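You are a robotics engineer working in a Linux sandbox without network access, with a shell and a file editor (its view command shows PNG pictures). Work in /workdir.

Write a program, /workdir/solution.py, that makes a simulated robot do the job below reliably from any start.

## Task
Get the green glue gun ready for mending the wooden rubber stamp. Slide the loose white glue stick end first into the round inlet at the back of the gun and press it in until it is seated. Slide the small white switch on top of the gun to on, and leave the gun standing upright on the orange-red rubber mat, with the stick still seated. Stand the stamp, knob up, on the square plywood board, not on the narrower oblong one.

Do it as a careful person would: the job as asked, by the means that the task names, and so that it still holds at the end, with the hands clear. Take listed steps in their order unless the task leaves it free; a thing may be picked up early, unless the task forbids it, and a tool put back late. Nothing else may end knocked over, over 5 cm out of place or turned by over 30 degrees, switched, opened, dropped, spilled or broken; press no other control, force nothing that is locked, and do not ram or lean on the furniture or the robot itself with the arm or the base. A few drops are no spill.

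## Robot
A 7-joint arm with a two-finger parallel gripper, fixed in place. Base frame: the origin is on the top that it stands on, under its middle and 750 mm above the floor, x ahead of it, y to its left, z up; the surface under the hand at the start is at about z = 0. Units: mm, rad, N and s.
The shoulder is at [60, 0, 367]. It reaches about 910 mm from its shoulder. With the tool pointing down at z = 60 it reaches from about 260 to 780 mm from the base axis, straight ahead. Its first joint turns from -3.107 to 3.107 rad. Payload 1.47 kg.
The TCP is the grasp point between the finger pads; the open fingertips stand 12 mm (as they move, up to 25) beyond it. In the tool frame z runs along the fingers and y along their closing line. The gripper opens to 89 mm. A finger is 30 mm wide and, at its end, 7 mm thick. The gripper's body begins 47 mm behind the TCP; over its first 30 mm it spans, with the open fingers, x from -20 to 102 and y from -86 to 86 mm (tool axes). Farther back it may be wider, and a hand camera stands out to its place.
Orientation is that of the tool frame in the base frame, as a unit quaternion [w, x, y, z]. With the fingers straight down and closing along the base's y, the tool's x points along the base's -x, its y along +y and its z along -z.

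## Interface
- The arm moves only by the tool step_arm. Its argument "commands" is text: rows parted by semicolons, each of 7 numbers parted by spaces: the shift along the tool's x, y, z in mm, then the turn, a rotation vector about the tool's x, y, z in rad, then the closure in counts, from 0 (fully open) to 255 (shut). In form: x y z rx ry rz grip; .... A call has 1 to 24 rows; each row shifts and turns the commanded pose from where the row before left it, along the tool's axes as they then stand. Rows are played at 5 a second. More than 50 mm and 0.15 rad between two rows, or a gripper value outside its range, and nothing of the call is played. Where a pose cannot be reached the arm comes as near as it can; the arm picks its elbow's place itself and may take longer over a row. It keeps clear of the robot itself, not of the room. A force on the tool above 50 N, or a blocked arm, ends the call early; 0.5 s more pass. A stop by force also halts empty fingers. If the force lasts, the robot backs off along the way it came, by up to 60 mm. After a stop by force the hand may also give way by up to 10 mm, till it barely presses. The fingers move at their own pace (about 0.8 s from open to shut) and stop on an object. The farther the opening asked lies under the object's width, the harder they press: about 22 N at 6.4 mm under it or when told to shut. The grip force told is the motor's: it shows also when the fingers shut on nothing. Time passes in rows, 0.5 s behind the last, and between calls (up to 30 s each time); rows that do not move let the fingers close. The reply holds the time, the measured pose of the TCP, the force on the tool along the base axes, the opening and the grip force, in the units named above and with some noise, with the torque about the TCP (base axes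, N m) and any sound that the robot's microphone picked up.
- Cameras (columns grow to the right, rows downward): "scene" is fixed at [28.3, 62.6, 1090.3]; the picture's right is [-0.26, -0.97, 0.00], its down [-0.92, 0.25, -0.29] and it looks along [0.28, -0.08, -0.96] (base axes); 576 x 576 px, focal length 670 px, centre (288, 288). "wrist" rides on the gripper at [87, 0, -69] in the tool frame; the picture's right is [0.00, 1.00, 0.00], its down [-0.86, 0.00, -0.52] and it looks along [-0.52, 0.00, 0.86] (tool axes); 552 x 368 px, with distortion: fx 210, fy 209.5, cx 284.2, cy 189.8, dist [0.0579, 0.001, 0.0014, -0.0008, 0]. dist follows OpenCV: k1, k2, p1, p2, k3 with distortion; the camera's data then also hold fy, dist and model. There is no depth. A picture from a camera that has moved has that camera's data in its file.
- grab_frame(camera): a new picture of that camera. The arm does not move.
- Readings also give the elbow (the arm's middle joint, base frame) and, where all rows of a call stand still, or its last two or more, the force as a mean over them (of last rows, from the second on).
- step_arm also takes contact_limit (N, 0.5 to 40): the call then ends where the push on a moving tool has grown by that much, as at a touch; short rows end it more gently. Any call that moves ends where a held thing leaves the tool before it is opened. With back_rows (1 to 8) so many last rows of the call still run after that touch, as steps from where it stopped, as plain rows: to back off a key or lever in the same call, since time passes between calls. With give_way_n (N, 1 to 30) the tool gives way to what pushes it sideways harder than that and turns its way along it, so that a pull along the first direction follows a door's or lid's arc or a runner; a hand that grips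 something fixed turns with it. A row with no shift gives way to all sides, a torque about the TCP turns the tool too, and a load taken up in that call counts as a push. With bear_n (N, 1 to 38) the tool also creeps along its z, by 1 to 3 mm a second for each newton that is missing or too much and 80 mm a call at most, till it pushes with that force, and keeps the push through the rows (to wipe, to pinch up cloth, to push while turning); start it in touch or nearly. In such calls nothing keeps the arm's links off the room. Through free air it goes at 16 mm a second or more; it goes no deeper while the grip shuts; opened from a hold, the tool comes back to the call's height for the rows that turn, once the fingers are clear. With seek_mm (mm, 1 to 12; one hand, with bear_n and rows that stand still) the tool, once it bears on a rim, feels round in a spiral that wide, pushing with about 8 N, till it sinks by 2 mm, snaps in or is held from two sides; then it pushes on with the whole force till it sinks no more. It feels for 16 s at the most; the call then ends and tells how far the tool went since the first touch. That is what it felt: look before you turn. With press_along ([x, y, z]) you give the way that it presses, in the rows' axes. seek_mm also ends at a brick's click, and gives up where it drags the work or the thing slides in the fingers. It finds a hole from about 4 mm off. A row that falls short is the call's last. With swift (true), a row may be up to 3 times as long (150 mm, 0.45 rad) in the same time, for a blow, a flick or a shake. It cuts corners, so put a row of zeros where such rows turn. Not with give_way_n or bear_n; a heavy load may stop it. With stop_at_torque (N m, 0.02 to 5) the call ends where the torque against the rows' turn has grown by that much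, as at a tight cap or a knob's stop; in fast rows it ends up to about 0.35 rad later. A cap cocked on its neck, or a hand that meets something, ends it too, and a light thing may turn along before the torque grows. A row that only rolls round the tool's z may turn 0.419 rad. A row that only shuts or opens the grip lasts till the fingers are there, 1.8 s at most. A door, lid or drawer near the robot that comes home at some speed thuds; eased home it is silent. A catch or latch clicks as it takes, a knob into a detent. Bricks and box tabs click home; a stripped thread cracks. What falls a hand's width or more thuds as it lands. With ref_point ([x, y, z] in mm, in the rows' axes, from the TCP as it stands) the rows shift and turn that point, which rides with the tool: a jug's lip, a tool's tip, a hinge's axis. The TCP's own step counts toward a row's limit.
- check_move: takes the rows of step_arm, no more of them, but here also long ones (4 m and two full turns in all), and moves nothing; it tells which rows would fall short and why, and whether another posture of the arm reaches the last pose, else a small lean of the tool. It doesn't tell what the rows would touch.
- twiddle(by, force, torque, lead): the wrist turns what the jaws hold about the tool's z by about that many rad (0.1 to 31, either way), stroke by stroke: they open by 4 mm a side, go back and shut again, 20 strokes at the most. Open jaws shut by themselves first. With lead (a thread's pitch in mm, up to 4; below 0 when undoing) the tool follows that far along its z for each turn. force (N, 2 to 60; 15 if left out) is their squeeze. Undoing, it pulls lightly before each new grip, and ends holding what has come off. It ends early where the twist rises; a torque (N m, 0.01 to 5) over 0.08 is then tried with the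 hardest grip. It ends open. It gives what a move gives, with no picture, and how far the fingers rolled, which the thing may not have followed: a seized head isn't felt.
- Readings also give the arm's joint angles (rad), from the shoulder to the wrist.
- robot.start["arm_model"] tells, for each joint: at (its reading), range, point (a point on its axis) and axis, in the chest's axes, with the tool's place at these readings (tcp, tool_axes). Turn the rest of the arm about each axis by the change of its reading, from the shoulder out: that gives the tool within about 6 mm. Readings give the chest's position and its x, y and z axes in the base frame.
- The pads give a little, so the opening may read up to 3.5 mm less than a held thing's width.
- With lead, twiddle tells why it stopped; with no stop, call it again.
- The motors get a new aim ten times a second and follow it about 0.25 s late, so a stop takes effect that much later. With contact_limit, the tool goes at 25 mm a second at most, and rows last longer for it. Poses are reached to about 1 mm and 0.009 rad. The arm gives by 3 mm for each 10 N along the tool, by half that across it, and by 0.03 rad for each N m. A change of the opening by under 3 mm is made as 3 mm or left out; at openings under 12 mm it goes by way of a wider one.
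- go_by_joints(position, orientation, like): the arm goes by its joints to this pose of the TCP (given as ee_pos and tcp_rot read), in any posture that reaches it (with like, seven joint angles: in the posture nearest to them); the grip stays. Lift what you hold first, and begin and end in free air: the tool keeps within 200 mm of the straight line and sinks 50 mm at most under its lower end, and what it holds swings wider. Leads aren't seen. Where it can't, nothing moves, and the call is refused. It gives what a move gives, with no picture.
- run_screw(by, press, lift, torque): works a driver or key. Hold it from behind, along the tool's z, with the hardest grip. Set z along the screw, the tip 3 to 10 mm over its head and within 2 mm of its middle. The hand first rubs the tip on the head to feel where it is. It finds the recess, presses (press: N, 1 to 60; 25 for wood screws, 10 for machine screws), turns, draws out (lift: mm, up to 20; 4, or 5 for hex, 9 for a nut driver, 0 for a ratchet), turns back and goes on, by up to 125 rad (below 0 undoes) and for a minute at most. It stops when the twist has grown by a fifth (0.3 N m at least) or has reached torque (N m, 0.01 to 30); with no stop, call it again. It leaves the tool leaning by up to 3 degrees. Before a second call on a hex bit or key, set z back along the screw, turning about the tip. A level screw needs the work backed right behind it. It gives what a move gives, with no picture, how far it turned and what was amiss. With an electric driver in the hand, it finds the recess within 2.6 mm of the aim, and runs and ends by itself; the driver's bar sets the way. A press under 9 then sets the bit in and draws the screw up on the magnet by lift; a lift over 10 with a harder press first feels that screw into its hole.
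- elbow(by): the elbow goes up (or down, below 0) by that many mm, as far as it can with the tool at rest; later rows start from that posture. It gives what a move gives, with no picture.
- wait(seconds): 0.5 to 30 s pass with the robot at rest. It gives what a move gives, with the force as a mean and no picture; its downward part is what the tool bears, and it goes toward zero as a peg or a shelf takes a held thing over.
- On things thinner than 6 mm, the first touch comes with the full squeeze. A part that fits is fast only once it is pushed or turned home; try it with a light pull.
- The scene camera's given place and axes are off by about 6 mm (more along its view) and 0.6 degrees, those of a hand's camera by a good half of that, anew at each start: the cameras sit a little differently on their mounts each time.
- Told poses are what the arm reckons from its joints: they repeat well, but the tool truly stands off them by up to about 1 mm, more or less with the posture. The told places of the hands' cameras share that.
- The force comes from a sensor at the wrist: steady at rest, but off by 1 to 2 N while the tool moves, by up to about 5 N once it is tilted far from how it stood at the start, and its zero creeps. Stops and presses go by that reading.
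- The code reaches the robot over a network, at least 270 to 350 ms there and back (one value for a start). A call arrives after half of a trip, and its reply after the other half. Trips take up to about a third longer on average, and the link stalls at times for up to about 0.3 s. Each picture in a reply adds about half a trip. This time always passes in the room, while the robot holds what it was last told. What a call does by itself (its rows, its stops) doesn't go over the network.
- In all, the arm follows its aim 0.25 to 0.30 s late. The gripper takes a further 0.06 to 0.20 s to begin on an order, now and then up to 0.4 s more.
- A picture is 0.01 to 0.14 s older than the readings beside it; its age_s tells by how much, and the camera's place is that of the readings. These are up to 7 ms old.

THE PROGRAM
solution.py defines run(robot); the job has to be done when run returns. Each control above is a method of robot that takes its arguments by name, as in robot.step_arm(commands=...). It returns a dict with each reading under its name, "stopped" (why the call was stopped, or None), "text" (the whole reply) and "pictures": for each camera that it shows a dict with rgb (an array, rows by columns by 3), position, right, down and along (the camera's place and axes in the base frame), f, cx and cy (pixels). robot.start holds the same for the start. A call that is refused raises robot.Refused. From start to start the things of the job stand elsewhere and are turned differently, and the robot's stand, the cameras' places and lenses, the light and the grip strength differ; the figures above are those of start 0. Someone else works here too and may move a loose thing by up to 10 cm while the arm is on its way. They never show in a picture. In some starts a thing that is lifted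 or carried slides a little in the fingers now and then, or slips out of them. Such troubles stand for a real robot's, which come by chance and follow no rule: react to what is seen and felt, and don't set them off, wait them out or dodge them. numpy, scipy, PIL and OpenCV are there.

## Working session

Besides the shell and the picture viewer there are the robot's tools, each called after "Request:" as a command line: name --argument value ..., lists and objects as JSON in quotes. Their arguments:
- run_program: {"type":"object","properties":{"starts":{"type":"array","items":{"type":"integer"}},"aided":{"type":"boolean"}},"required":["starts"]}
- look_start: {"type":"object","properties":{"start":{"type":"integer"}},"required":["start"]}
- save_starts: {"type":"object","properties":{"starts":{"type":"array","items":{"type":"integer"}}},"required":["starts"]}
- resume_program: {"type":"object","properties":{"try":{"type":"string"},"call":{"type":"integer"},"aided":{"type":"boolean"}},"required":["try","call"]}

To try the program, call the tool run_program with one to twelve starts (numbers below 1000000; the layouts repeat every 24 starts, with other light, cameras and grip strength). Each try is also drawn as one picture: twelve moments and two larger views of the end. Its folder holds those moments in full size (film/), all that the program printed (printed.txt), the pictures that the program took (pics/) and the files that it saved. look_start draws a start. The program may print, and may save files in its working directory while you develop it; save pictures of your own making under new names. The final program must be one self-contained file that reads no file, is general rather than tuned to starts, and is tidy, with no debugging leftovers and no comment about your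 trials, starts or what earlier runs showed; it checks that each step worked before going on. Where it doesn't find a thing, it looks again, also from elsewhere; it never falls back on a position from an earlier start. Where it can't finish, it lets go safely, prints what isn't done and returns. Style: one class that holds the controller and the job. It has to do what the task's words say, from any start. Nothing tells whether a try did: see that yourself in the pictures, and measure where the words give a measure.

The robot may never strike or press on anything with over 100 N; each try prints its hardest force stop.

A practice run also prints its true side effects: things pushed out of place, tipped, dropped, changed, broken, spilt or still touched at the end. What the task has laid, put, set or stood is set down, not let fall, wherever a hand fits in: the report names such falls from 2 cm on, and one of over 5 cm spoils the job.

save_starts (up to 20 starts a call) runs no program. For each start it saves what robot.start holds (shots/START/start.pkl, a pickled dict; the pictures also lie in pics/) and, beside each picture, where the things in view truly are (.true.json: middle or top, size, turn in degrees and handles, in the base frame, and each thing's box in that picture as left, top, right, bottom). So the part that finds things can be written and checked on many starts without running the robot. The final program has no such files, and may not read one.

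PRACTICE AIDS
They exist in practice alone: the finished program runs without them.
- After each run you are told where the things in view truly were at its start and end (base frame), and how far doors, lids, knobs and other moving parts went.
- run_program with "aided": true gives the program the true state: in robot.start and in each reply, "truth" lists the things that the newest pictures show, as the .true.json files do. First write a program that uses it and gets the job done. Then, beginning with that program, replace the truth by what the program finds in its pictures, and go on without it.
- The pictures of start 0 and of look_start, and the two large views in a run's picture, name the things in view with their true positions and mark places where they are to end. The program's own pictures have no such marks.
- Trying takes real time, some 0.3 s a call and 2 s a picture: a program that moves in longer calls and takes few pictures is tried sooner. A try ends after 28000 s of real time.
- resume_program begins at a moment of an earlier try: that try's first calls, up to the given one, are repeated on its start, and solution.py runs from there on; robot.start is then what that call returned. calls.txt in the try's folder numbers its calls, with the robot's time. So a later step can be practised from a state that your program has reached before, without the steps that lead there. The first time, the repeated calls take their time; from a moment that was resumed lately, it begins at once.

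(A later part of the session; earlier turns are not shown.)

View /workdir/tmp/sheet.png

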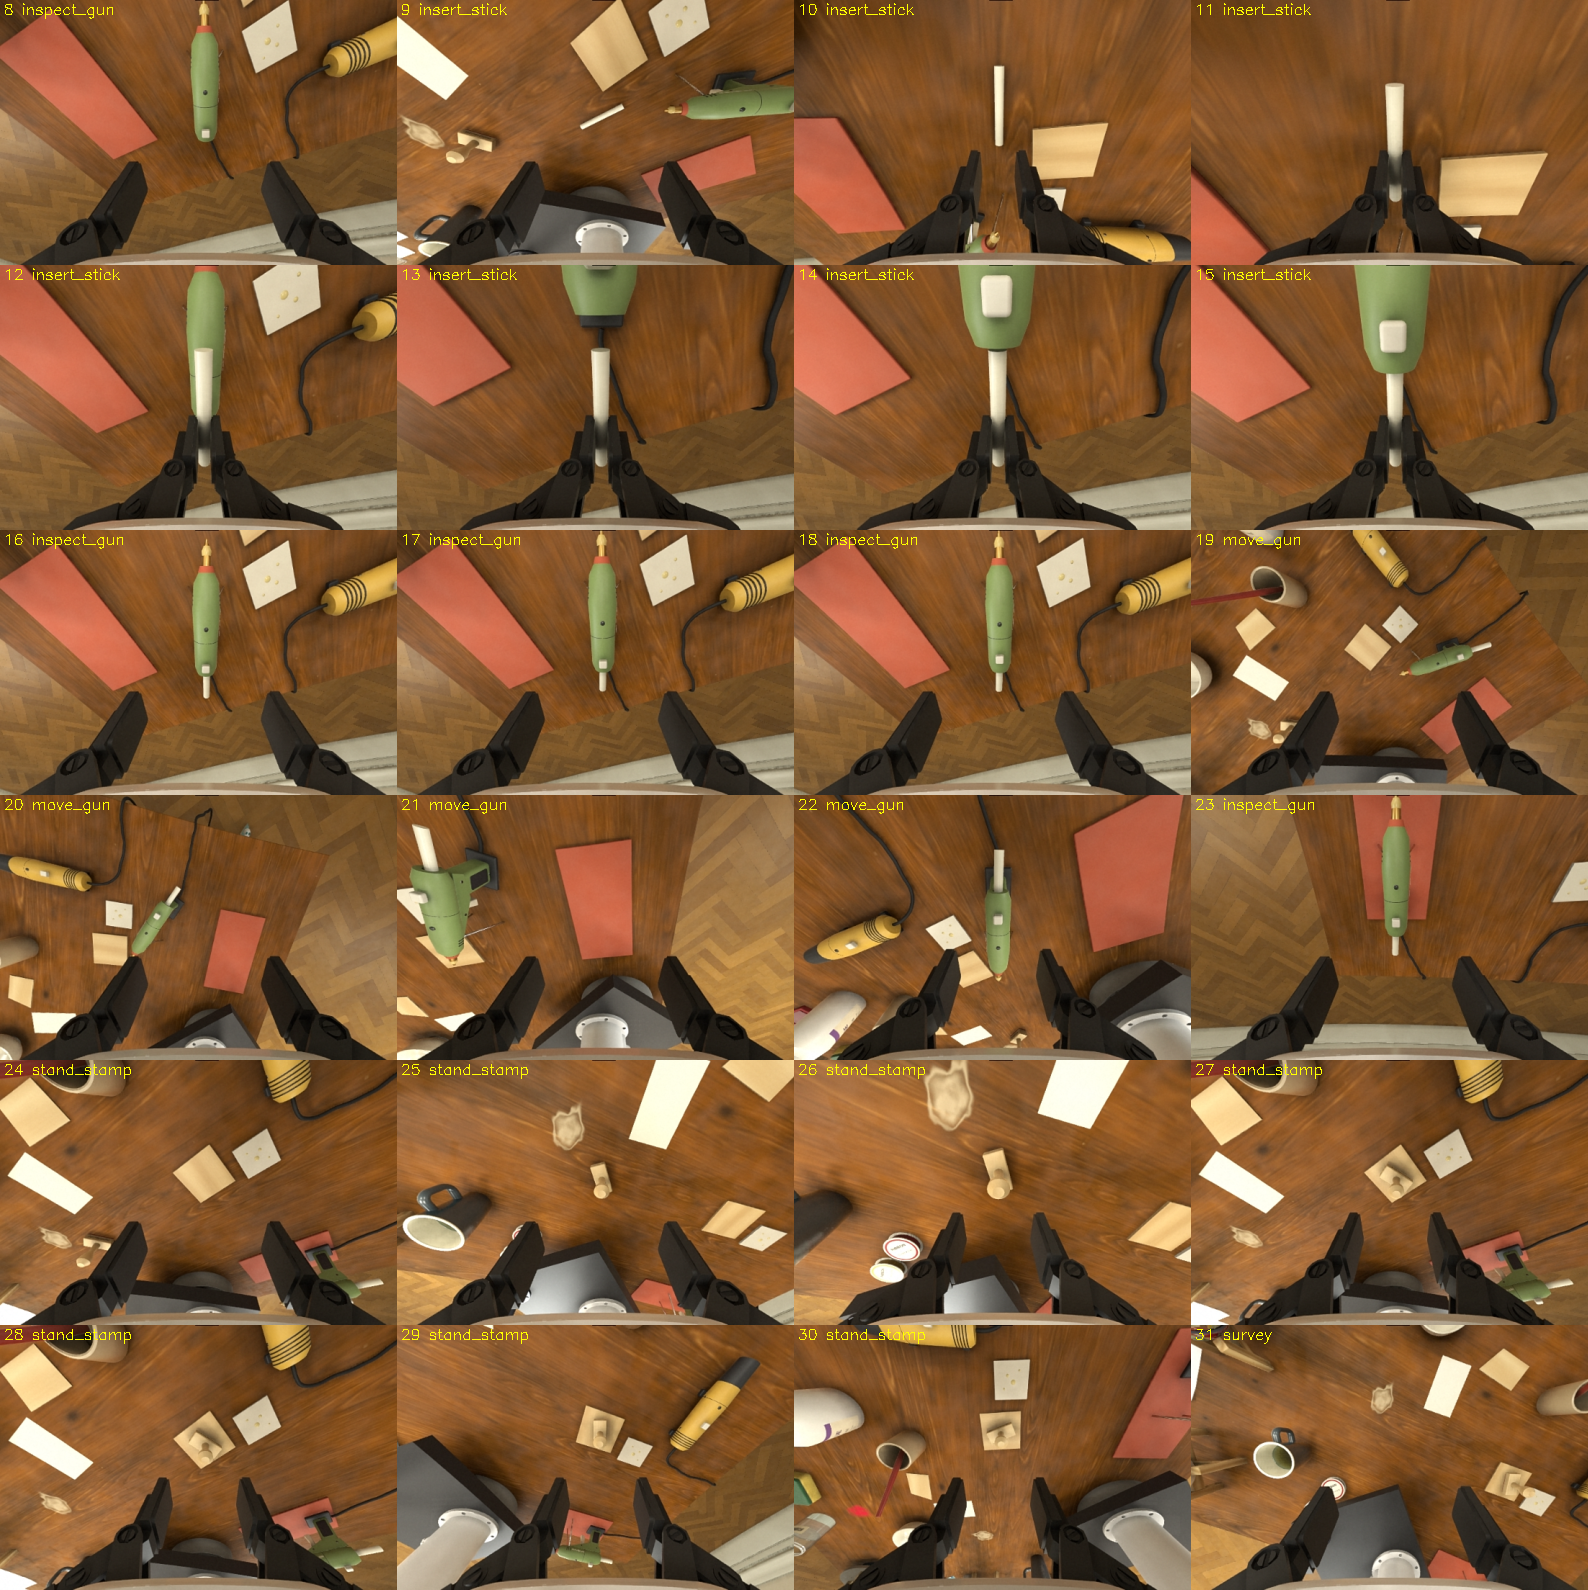

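```bash
cd /workdir && wc -l src/*.py && cat src/a_geometry.py && cat src/b_vision.py
```

```text
   69 src/a_geometry.py
  256 src/b_vision.py
  103 src/c_plan.py
  112 src/collect.py
  522 src/d_job.py
   66 src/z_dev.py
 1128 total
"""Load and switch on a glue gun, stand it on its mat, and stand a stamp on the square board.

Lengths are in mm and angles in rad. A thing's place is (x, y, heading, height of its support);
a pose of the tool is a pair (point, axes) in the base frame.
"""
from types import SimpleNamespace

import cv2
import numpy as np
from scipy.optimize import minimize
from scipy.spatial.transform import Rotation

UP = np.array([0., 0., 1.])
ARM_AXIS = np.array([60., 0., 0.])


def wrap(angle):
    return (angle + np.pi) % (2 * np.pi) - np.pi


def heading(angle):
    return np.array([np.cos(angle), np.sin(angle), 0.])


def bearing(vector):
    return np.arctan2(vector[1], vector[0])


def turn(vector):
    return Rotation.from_rotvec(vector).as_matrix()


def turn_between(first, second):
    return Rotation.from_matrix(first.T @ second).as_rotvec()


def downward(angle, lean=(0, 0, 0)):
    """Axes of a tool that points down, with its camera towards this heading."""
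    return turn(lean) @ turn(angle * UP) @ np.diag([1., -1., -1.])


def at(place, points):
    """Points given in a thing's own frame, in the base frame."""
    cos, sin = np.cos(place[2]), np.sin(place[2])
    return np.asarray(points, float) @ [[cos, sin, 0], [-sin, cos, 0], [0, 0, 1]] + [place[0], place[1], place[3]]


def within(place, points):
    """Points given in the base frame, in a thing's own frame."""
    return (points - at(place, [0, 0, 0])) @ turn(place[2] * UP)


def apart(first, second):
    return np.hypot(first[0] - second[0], first[1] - second[1])


def box(xs, ys, zs):
    return np.array([[x, y, z] for x in xs for y in ys for z in zs], float)


def lathe(profile, upright=False, height=0.):
    """Points of a turned part from (position along its axis, radius) pairs."""
    angles = np.linspace(0, 2 * np.pi, 24, endpoint=False)
    points = np.array([[s, r * np.cos(a), r * np.sin(a)] for s, r in profile for a in angles])
    return (points[:, ::-1] if upright else points) + height * UP


def slab(outline, half_width):
    return np.array([[x, y, z] for x, z in outline for y in (-half_width, half_width)], float)


# The things, each as convex parts in its own frame. The gun's x points to its nozzle.
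STICK_LENGTH, STICK_RADIUS = 100., 5.5
INLET_X, BORE_DEPTH, BORE_Z = -79., 60., 95.
SWITCH_X, SWITCH_STROKE = -55., 9.
SHAPES = {
    'stick': [lathe([(-50, STICK_RADIUS), (50, STICK_RADIUS)], height=STICK_RADIUS)],
    'gun': [lathe([(INLET_X, 13), (-67, 17), (0, 18), (20, 18), (47, 15.5), (62, 10)], height=BORE_Z),
            slab([(-76, 80), (-72, 55), (-38, 53), (30, 78)], 12),
            slab([(-72, 55), (-77, 8), (-46, 8), (-40, 55)], 12)],
    'stamp': [box((-32, 32), (-15, 15), (17, 20)), lathe([(45, 7), (60, 14), (68, 14), (76, 7)], upright=True)],
    'board': [box((-47.5, 47.5), (-47.5, 47.5), [5])],
    'mat': [box((-125, 125), (-65, 65), [6])],
}
OPEN_FINGER = [box((-15, 15), (45, 51), (-45, 10.3)), box((-15, 15), (45, 53), (-45, -4.7))]
COLOURS = {'stick': 'white', 'gun': 'green', 'stamp': 'pale', 'board': 'wood', 'mat': 'red'}


def ramp(values, middle, width):
    return np.clip((values - middle) / width + .5, 0, 1)


def develop(picture, offset, tones):
    """A view: the picture freed of distortion, as maps of how well each pixel fits each colour.

    Colours are judged against the table top, whose tone for this camera gathers in the list tones.
    """
    lens = np.array([[picture['f'], 0, picture['cx']], [0, picture.get('fy', picture['f']), picture['cy']], [0, 0, 1]])
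    axes = np.array([picture['right'], picture['down'], picture['along']], float)
    view = SimpleNamespace(eye=np.asarray(picture['position'], float) + offset, matrix=lens @ axes)
    image = cv2.GaussianBlur(picture['rgb'].astype(np.float32), (0, 0), .6)
    image = np.dstack([image, np.ones_like(image[..., 0])])
    if 'dist' in picture:
        image = cv2.undistort(image, lens, np.asarray(picture['dist'], float))
    view.inside = image[..., 3] > .99
    logs = np.log(image[..., :3] + 4)
    red, yellow, light = logs[..., 0] - logs[..., 1], logs[..., 1] - logs[..., 2], logs[..., 1]

    top = box(np.arange(200, 500, 4.), np.arange(-200, 300, 4.), [0])
    top = np.array([sample(view, layer, top) for layer in (red, yellow)])
    top = top[:, (top[0] > .25) & (top[1] > .4)]
    if top.shape[1] > 1000:
        tones.append(np.median(top, axis=1))
    tone = np.median(tones, axis=0) if tones else (.43, .65)
    red, yellow = red - np.float32(tone[0]), yellow - np.float32(tone[1])
    table = view.inside & (abs(red) < .07) & (abs(yellow) < .2)
    light = light - np.median(light[table if table.sum() > 1000 else view.inside])

    grey, green = -(red + yellow / 2), yellow / 2 - red
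    pale = ramp(grey, .24, .16) * ramp(-green, -.33, .1) * ramp(light, .2, .3)
    view.colour = {
        'pale': pale,
        'white': cv2.dilate(ramp(grey, .55, .1) * ramp(-yellow, .38, .1), np.ones((3, 3))) * ramp(light, .6, .5),
        'bright': ramp(light, .65, .2),
        'wood': pale * ramp(-grey, -.63, .08),
        'green': ramp(green, .24, .3) * ramp(-red, .28, .3),
        'red': ramp(-green, .24, .2) * ramp(light, -.3, .3),
        'dark': ramp(grey, .33, .3) * ramp(-light, -.1, .3) * ramp(-green, -.3, .1),
    }
    return view


def project(view, points):
    pixels = (points - view.eye) @ view.matrix.T
    return pixels[..., :2] / np.maximum(pixels[..., 2:], 1)


def unproject(view, pixels, height):
    rays = np.column_stack([pixels, np.ones(len(pixels))]) @ np.linalg.inv(view.matrix).T
    return view.eye + rays * (height - view.eye[2]) / np.minimum(rays[:, 2:], -.05)


def sample(view, layer, points):
    """A map's values where these points appear, NaN for those outside the picture."""
    columns, rows = np.moveaxis(np.rint(project(view, points)).astype(int), -1, 0)
    index = np.clip(rows, 0, layer.shape[0] - 1), np.clip(columns, 0, layer.shape[1] - 1)
    return np.where((rows == index[0]) & (columns == index[1]) & view.inside[index], layer[index], np.nan)


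def window(view, colour, parts, margin, size, hidden):
    """A rescaled cut-out round these parts, in which outlines are compared with a colour."""
    pixels = project(view, np.vstack(parts))
    centre = np.vstack(parts).mean(axis=0)
    per_mm = np.linalg.norm(view.matrix[0] - view.matrix[2] * (view.matrix[0] @ view.matrix[2])) / max(
        (centre - view.eye) @ view.matrix[2], 30)
    low = np.maximum(pixels.min(axis=0), -150) - margin * per_mm - 4
    high = np.minimum(pixels.max(axis=0), 700) + margin * per_mm + 4
    zoom = size / max(*(high - low), 8)
    shape = tuple(np.maximum((high - low) * zoom, 8).astype(int))
    warp = np.column_stack([np.eye(2) * zoom, -low * zoom])
    match = cv2.warpAffine(view.colour[colour], warp, shape)
    seen = cv2.warpAffine(view.inside.astype(np.float32), warp, shape)
    for name in hidden:
        seen *= 1 - cv2.warpAffine(view.colour[name], warp, shape) * (1 - match)
    reach = (4 * per_mm + 1.5) * zoom
    around = cv2.GaussianBlur(match * seen, (0, 0), reach) / (cv2.GaussianBlur(seen, (0, 0), reach) + 1e-3)

    def draw(parts):
        mask = np.zeros(match.shape, np.uint8)
        for part in parts:
            corners = np.clip((project(view, part) - low) * zoom, -1e4, 1e4)
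            cv2.fillConvexPoly(mask, cv2.convexHull(np.int32(corners * 16)), 1, cv2.LINE_8, 4)
        return mask

    return SimpleNamespace(draw=draw, low=low, zoom=zoom, reach=reach, vote=(2 * match - 1) * seen,
                           gain=(match - .25 - around / 2) * seen)


def fit(view, colour, model, start, steps, hidden=('dark',)):
    """Adjust a model's parameters till its outline covers the colour; gives (quality, parameters).

    Parameters with a step of 0 stay fixed. The quality is 1 where the outline is filled, free all round and fully in view.
    """
    start, steps = np.asarray(start, float), np.diag(steps)[np.nonzero(steps)]
    cut = window(view, colour, model(start), 14, 330, hidden)

    def loss(change):
        mask = cut.draw(model(start + change @ steps))
        return -cv2.mean(cut.gain, mask)[0] * cv2.countNonZero(mask) + change @ change

    best = np.zeros(len(steps))
    for spread in (1., -.4):
        simplex = np.vstack([best, best + spread * np.eye(len(steps))])
        best = minimize(loss, best, method='Nelder-Mead',
                        options={'initial_simplex': simplex, 'xatol': .02, 'fatol': 5., 'maxfev': 150}).x
    mask = cut.draw(model(start + best @ steps))
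    depth = cv2.distanceTransform(mask, cv2.DIST_L2, 3) - cv2.distanceTransform(1 - mask, cv2.DIST_L2, 3)
    slack = .7 * cut.zoom + .008 * mask.sum() ** .5
    band = (abs(depth) > slack) & (abs(depth) < 2 * slack + .035 * mask.sum() ** .5)
    rim, ring = (np.uint8(band & (mask == side)) for side in (1, 0))
    quality = min(cv2.mean(cut.vote, rim)[0], cv2.mean(cut.vote, mask)[0] + .2, -cv2.mean(cut.vote, ring)[0])
    return quality, start + best @ steps


def model_of(name):
    return lambda place: [at(place, part) for part in SHAPES[name]]


def refine(view, name, place, steps=(3, 3, .06, 0)):
    hidden = ('dark', 'white') if name == 'gun' else ('dark',)
    return fit(view, COLOURS[name], model_of(name), place, steps, hidden)


def nozzle_first(view, place):
    """Of the two ways that a gun's barrel may point, the one with the switch behind and the collar ahead."""
    def marks(place):
        spots = (('white', box(range(-70, -35, 3), (-3, 0, 3), [119])), ('red', box(range(55, 78, 2), (-5, 0, 5), [98])))
        return sum(np.nansum(sample(view, view.colour[colour], at(place, points))) for colour, points in spots)
    return max(place, np.array([*at(place, [-17, 0, 0])[:2], place[2] + np.pi, place[3]]), key=marks)


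def find(view, name):
    """Every place where the view shows something like this thing, as (quality, place), best first."""
    points = np.vstack(SHAPES[name])
    length, height = np.linalg.norm(np.ptp(points, axis=0)), points[:, 2].mean()
    mask = ((view.colour[COLOURS[name]] > .5) & view.inside).astype(np.uint8)
    mask = cv2.morphologyEx(mask, cv2.MORPH_OPEN, np.ones((2, 2) if name == 'stick' else (3, 3)))
    found = []
    for contour in cv2.findContours(mask, cv2.RETR_EXTERNAL, cv2.CHAIN_APPROX_NONE)[0]:
        if cv2.contourArea(contour) < 40:
            continue
        centre, sides, _ = cv2.minAreaRect(np.float32(unproject(view, contour[:, 0], height)[:, :2]))
        if not (.4 * length < max(sides) < 2.2 * length and 90 < np.hypot(*(centre - ARM_AXIS[:2])) < 720):
            continue
        cut = window(view, COLOURS[name], model_of(name)([*centre, 0, 0]) + model_of(name)([*centre, np.pi / 2, 0]),
                     max(sides) / 2, 130, ('dark',))
        anchor = (project(view, np.array([*centre, height])) - cut.low) * cut.zoom
        guesses = []
        for angle in np.arange(0, np.pi, np.pi / 18):
            outline = cut.draw(model_of(name)([*centre, angle, 0]))
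            left, top, width, depth = cv2.boundingRect(outline)
            if width:
                scores = cv2.matchTemplate(cut.gain, np.float32(outline[top:top + depth, left:left + width]), cv2.TM_CCORR)
                _, score, _, corner = cv2.minMaxLoc(scores)
                pixel = (anchor + corner - (left, top)) / cut.zoom + cut.low
                guesses.append((score, [*unproject(view, [pixel], height)[0, :2], angle, 0]))
        if guesses:
            place = np.array(max(guesses)[1])
            found.append(refine(view, name, nozzle_first(view, place) if name == 'gun' else place))
    return sorted(found, key=lambda entry: -entry[0])


def camera_offset(view, pose):
    """How far the hand camera sits from its told place, in tool axes, as the open fingers show it."""
    pads = SimpleNamespace(**vars(view))
    pads.inside = view.inside.copy()
    pads.inside[int(project(view, pose[0] + pose[1] @ [0, 0, -6])[1]):] = False

    def fingers(shift):
        return [pose[0] + (part * (1, side, 1) - shift) @ pose[1].T for part in OPEN_FINGER for side in (-1, 1)]
    return fit(pads, 'dark', fingers, np.zeros(3), (2, 2, 2), hidden=())


def stick_in_gun(view, gun):
    """How far the stick stands out of the gun's inlet; None where the inlet is empty."""
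    def tail(length):
        return [at(gun, lathe([(INLET_X - length[0], STICK_RADIUS), (INLET_X, STICK_RADIUS)], height=BORE_Z - 1))]

    lengths = np.arange(12, 110, 2.)
    line = at(gun, box(INLET_X - lengths, [0], [BORE_Z]))
    white = np.nan_to_num(sample(view, view.colour['white'], line)) > .4
    if white[:12].mean() < .75:
        return None
    quality, length = fit(view, 'white', tail, [lengths[np.argmax(np.cumsum(white - .5))] - 3], [2], ('dark', 'green'))
    return length[0]


def switch_travel(view, gun):
    """How far the gun's switch stands from off; None where it is not seen."""
    def switch(travel):
        return [at(gun, box(SWITCH_X + travel[0] + np.array([-6, 6]), travel[1] + np.array([-5, 5]), (113, 120.5)))]

    quality, travel = fit(view, 'white', switch, [SWITCH_STROKE / 2, 0], [3, 1])
    return travel[0] if quality > .2 else None


def stick_in_hand(view, pose, hold, steps):
    """Fit the held stick: hold is its tip in the tool's frame and its pitch."""
    def stick(hold):
        points = lathe([(-STICK_LENGTH, STICK_RADIUS), (0, STICK_RADIUS)]) @ turn([0, hold[3], 0]).T
        return [pose[0] + (points + hold[:3]) @ pose[1].T]

    front = SimpleNamespace(**vars(view))
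    front.inside = view.inside.copy()
    front.inside[int(project(view, pose[0] + pose[1] @ [20, 0, 21])[1]):] = False
    return fit(front, 'white', stick, hold, steps, hidden=()) if front.inside.any() else (0, hold)


def trace_cord(views, gun):
    """Follow the gun's cord; gives a point far along it and the angle it winds round the gun's foot."""
    lines = []
    for view in views:
        dark = view.colour['dark']
        covered = cv2.dilate(np.maximum(view.colour['green'], cv2.erode(dark, np.ones((7, 7)))), np.ones((9, 9)))
        lines.append(np.where(covered > .5, np.nan, cv2.dilate(dark, np.ones((3, 3)))))
    foot = at(gun, [-59, 0, 0])
    beam = np.array([[*at(gun, [-90, 0, 0])[:2], gun[2] + np.pi, 0, 0]])   # x, y, direction, winding, score
    best = beam[0]
    for _ in range(70):
        bends = np.tile([-.4, -.2, 0, .2, .4], len(beam))
        beam = np.repeat(beam, 5, axis=0)
        before = bearing((beam[:, :2] - foot[:2]).T)
        beam[:, 2] += bends
        beam[:, :2] += 6 * np.column_stack([np.cos(beam[:, 2]), np.sin(beam[:, 2])])
        beam[:, 3] += wrap(bearing((beam[:, :2] - foot[:2]).T) - before)
        points = np.column_stack([beam[:, :2], np.full(len(beam), 3)])
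        dark = np.fmax.reduce([sample(view, line, points) for view, line in zip(views, lines)])
        beam[:, 4] += np.where(np.isnan(dark), -.15, np.minimum(8 * dark - 3, 1)) - abs(bends) / 2
        beam = beam[np.argsort(-beam[:, 4])]
        beam = beam[np.sort(np.unique(np.rint(beam[:, :3] / (3, 3, .2)), axis=0, return_index=True)[1])][:300]
        best = max(best, beam[0].copy(), key=lambda state: state[4])
        beam = beam[beam[:, 4] > best[4] - 10]
        if not len(beam):
            break
    return np.array([*best[:2], 0]) + 100 * heading(gun[2] + np.pi + best[3]), best[3]
```

```bash
cd /workdir && cat src/c_plan.py && cat tools/build.sh && cat src/z_dev.py
```

```text
# What takes up room: the robot's own stand and column, and the things as bodies.
STAND = [box((-138, 138), (-132, 215), (0, 102)), lathe([(0, 70), (450, 70)], upright=True) + ARM_AXIS]
BODIES = {
    'stick': SHAPES['stick'],
    'gun': [box((-80, 62), (-18, 18), (0, 121)), box((62, 89), (-7, 7), (0, 103)), box((30, 42), (-33, 33), (0, 50))],
    'stamp': [box((-32, 32), (-15, 15), (0, 20)), lathe([(0, 14), (76, 14)], upright=True)],
}
UNDERSIDES = {
    'gun': np.vstack([box((-88, -60, -30), (-22, 0, 22), [0]), box([40], (-33, 33), [0]), box((-10, 10), [0], [30]),
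                      box((25, 45, 62), (-15, 15), [78]), box((75, 89, -100, -120), [0], [88])]),
    'stamp': box((-32, -11, 11, 32), (-15, 15), [0]),
}
CELL, CORNER, CELLS = 6., np.array([-330., -720.]), (190, 240)


def hand_points(opening):
    """The lowest points of the hand, in the tool's frame."""
    half = opening / 2
    return np.vstack([box((-15, 15), (-half - 8, half + 8), [25]), box((-15, 15), (-half - 22, half + 22), [-12]),
                      box((-18, 18), (-half - 41, half + 41), [-30]), box((-35, 0, 35), (-45, 0, 45), [-55]),
                      box((60, 82, 104), (-22, 0, 22), [-48]), lathe([(-130, 62)], upright=True)[::3]])


def outline(view, parts, grow):
    mask = np.zeros(view.inside.shape, np.uint8)
    for part in parts:
        cv2.fillConvexPoly(mask, cv2.convexHull(np.int32(np.clip(project(view, part), -1e4, 1e4))), 1)
    return cv2.dilate(mask, np.ones((2 * grow + 1,) * 2)) > 0


def clutter_heights(views, places):
    """Heights of whatever else stands on the table: the room that no view shows to be empty."""
    levels = np.arange(18, 200, 20.)
    xs, ys = (CORNER[axis] + CELL * np.arange(CELLS[axis]) for axis in (0, 1))
    cells = np.stack(np.meshgrid(xs, ys, levels, indexing='ij'), axis=-1)
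    empty, hits = np.zeros(cells.shape[:3], bool), np.zeros(cells.shape[:3], int)
    for view in views:
        flat, tall = ([part for name in names if name in places for part in model_of(name)(places[name])]
                      for names in (('mat', 'board', 'stick'), ('gun', 'stamp')))
        solid = np.max([view.colour[name] for name in ('pale', 'bright', 'green', 'red')], axis=0) > .6
        solid &= ~outline(view, flat, 3)
        busy = cv2.dilate(np.uint8(solid | (view.colour['dark'] > .4)), np.ones((5, 5)))
        solid = cv2.dilate(np.uint8(solid & (view.colour['dark'] < .4) & ~outline(view, tall + STAND, 10)), np.ones((3, 3)))
        state = sample(view, busy + solid, cells)
        empty |= state == 0
        hits += state == 2
    return (((hits >= 2) & ~empty) * (levels + 10)).max(axis=2).astype(np.float32)


def height_map(clutter, places, without):
    """The heights to keep clear of, as they are and with a margin round them."""
    heights = clutter.copy()
    parts = [at(places[name], part) for name in BODIES if name in places and name != without for part in BODIES[name]]
    for part in parts + STAND:
        mask = np.zeros(CELLS, np.uint8)
        cv2.fillConvexPoly(mask, cv2.convexHull(np.int32(np.rint((part[:, :2] - CORNER) / CELL))[:, ::-1].copy()), 1)
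        heights = np.maximum(heights, mask * np.float32(part[:, 2].max()))
    return [cv2.dilate(heights, cv2.getStructuringElement(cv2.MORPH_ELLIPSE, (size, size))) for size in (1, 3, 5, 9)]


def intrusion(heights, points):
    """A measure of how deep in and how near to obstacles a set of points comes, for each set."""
    index = tuple(np.moveaxis(np.clip(np.rint((points[..., :2] - CORNER) / CELL).astype(int), 0, np.subtract(CELLS, 1)), -1, 0))
    return sum(weight * np.clip((layer[index] + 6 - points[..., 2]) * (layer[index] > 0), 0, 25).max(axis=-1)
               for layer, weight in zip(heights, (4, 2, 1, .25)))


def cramp(pose):
    """How far the wrist comes into the room round the robot's column, where the arm is short of reach."""
    return max(0, 225 - apart(pose[0] - 220 * pose[1][:, 2], ARM_AXIS))


def to_polar(pose, roll_near=0.):
    """A pose as azimuth, radius, height, the camera's roll away from outwards, and two angles of lean."""
    point, axes = pose
    azimuth = bearing(point - ARM_AXIS)
    axes = turn(-azimuth * UP) @ axes
    lean = np.cross(-UP, axes[:, 2])
    lean *= np.arccos(np.clip(-axes[2, 2], -1, 1)) / max(np.linalg.norm(lean), 1e-9)
    roll = roll_near + wrap(bearing(turn(-lean) @ axes[:, 0]) - roll_near)
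    return np.array([azimuth, apart(point, ARM_AXIS), point[2], roll, *lean[:2]])


def from_polar(values):
    azimuth, radius, height, roll = values[:4]
    return ARM_AXIS + radius * heading(azimuth) + height * UP, turn(azimuth * UP) @ downward(roll, [*values[4:], 0])


def tool_at(place, grasp):
    """The tool's pose for a grasp, which is a pose in the thing's own frame."""
    return at(place, grasp[0]), turn(place[2] * UP) @ grasp[1]


def route(start, goal, lift, bulge):
    """Places along a way round the robot from start to goal, lifted and bowed sideways."""
    share = np.linspace(0, 1, 21)[:, None]
    ends = np.array([[bearing(place[:2] - ARM_AXIS[:2]), apart(place, ARM_AXIS), place[2]] for place in (start, goal)])
    azimuth, radius, angle = (ends[0] + share * (ends[1] - ends[0])).T
    points = ARM_AXIS[:2] + radius[:, None] * np.column_stack([np.cos(azimuth), np.sin(azimuth)])
    points += bulge * np.sin(np.pi * share) * heading(bearing(goal[:2] - start[:2]) + np.pi / 2)[:2]
    return np.column_stack([points, angle, np.full(len(share), max(start[3], goal[3]) + lift)])
#!/bin/bash
cd /workdir; cat src/a_geometry.py src/b_vision.py src/c_plan.py src/d_job.py > solution.py
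[ "$1" = dev ] && cat src/z_dev.py >> solution.py
python -m py_compile solution.py && wc -l solution.py


import pickle, time
NAMES={'stick':'hot melt stick','gun':'glue gun','stamp':'rubber stamp','board':'plywood coaster blank','mat':'iron rest'}
class Dev(GlueGunJob):
    def __init__(s, robot):
        s.truth={}; s.log=[]; s.stage='start'; s.lines=[]; s.t0=time.time()
        super().__init__(robot)
    def say(s,*a,loud=False):
        line=f"[{s.reply['time']:.0f}] "+' '.join(str(np.round(x,1)) if isinstance(x,(np.ndarray,float)) else str(x) for x in a)
        s.lines.append(line)
        if loud: print(line)
    def take(s,rep):
        for t in rep.get('truth') or []: s.truth[t['name']]=t
    def note(s,rep):
        s.take(rep); r=super().note(rep)
        extra=[l for l in rep['text'].split('\n') if l.split(':')[0] not in ('time','ee_pos','tcp_rot','ft_force','ft_torque','opening','finger_force','joint angles','elbow','chest position','chest axes','mean force') and not l.startswith('joints allow')]
        if rep['stopped'] or (extra and rep['time']>0): s.say('   reply',s.pose[0],'F',rep['ft_force'],'op',rep['opening'],rep['stopped'],[e[:150] for e in extra])
        return r
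    def true(s,n):
        t=s.truth.get(NAMES[n])
        if t is None: return None
        c=t.get('centre',t.get('top')); return np.array([c[0],c[1],np.radians(t['yaw']+(90 if n in('stick','mat') else 0)),0])
    def err(s,n):
        t=s.true(n)
        if t is None or n not in s.places: return ''
        p=s.places[n]; per={'gun':2*np.pi,'board':np.pi/2}.get(n,np.pi)
        return np.array([*within(t,at(p,[0,0,0]))[:2],np.degrees((p[2]-t[2]+per/2)%per-per/2)])
    def look(s,camera='wrist'):
        rep=s.robot.grab_frame(camera=camera); s.take(rep); picture=rep['pictures'][camera]
        s.log.append(dict(name=s.stage,cam=camera,pic=picture,pose=s.pose,truth=dict(s.truth),opening=s.reply['opening'],offset=s.offset.copy(),places={k:v.copy() for k,v in s.places.items()},tones=list(s.tones[camera])))
        return develop(picture, s.pose[1] @ s.offset if camera == 'wrist' else 0, s.tones[camera])
    def see(s,n,view):
        before=s.places[n].copy(); ok=super().see(n,view); q=refine(view,n,s.places[n])[0]
        s.say(f'  see #{len(s.log)-1}',n,ok,f'q={q:.2f}','shift',float(apart(before,s.places[n])),'err',s.err(n),loud=not ok or apart(before,s.places[n])>15); return ok
    def survey(s):
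        s.stage='survey'; super().survey(); s.say('survey offset',s.offset,*[x for n in SHAPES for x in (n,s.err(n) if n in s.places else 'MISSING')])
    def line_up(s,hold):
        d=super().line_up(hold); s.say(f'  line_up #{len(s.log)-1}',d,'hold',hold,'err',s.err('gun'),'stick',s.truth.get(NAMES['stick'],{}).get('centre')); return d
    def enter(s,hold,rise):
        ok=super().enter(hold,rise); s.say('  enter',rise,ok,'F',s.reply['ft_force'],loud=not ok); return ok
    def first_in_reach(s,options,what):
        n=s.checks=0; c=super().first_in_reach(options,what); s.say('  plan',what,'checks',s.checks,'cost',float(sorted(o[0] for o in options)[s.checks-1])); return c
    def reachable(s,path):
        s.checks=getattr(s,'checks',0)+1; return super().reachable(path)
    def pick(s,n,g,w):
        super().pick(n,g,w); s.say('  picked',n,s.reply['opening'],s.pose[0],'polar',to_polar(s.pose)[3:],'j',np.array(s.reply['joint angles']))
    def debug_hold(s,view,hold): s.say('  hold',hold,*stick_in_hand(view,s.pose,hold,(3,1,2,.03)))
    def debug_force(s):
        s.say('  force',np.array(s.reply['ft_force'])@turn(s.places['gun'][2]*UP))
    def debug_plan(s,w,a,way,goal): s.say('  route wind',float(np.degrees(w)),'anchor',a,'lift',way[0][3],'turn',float(np.degrees(way[-1][2]-way[0][2])),'mid',way[10][:2],'goal',goal[:2])
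    def debug_state(s,length,travel):
        T=s.truth; tl=None
        if NAMES['stick'] in T and NAMES['gun'] in T: tl=float(INLET_X+50-within(s.true('gun'),np.array(T[NAMES['stick']]['centre']))[0])
        s.say('state length',length,'true',tl,'switch',travel,'true',T.get('glue gun switch',{}).get('now'),'tilt',T.get(NAMES['gun'],{}).get('tilt'))
def _stage(name):
    def f(s,*a,**k):
        s.stage=name; s.say('>',name); return getattr(GlueGunJob,name)(s,*a,**k)
    setattr(Dev,name,f)
for _n in ('insert_stick','press_stick','slide_switch','inspect_gun','move_gun','stand_stamp','recover'): _stage(_n)
def run(robot):
    job=Dev(robot)
    try: job.run()
    finally:
        job.say('real',time.time()-job.t0)
        open('dev.txt','w').write('\n'.join(job.lines)+'\n'); pickle.dump(job.log,open('log.pkl','wb')); pickle.dump(job.clutter,open('clutter.pkl','wb'))
```

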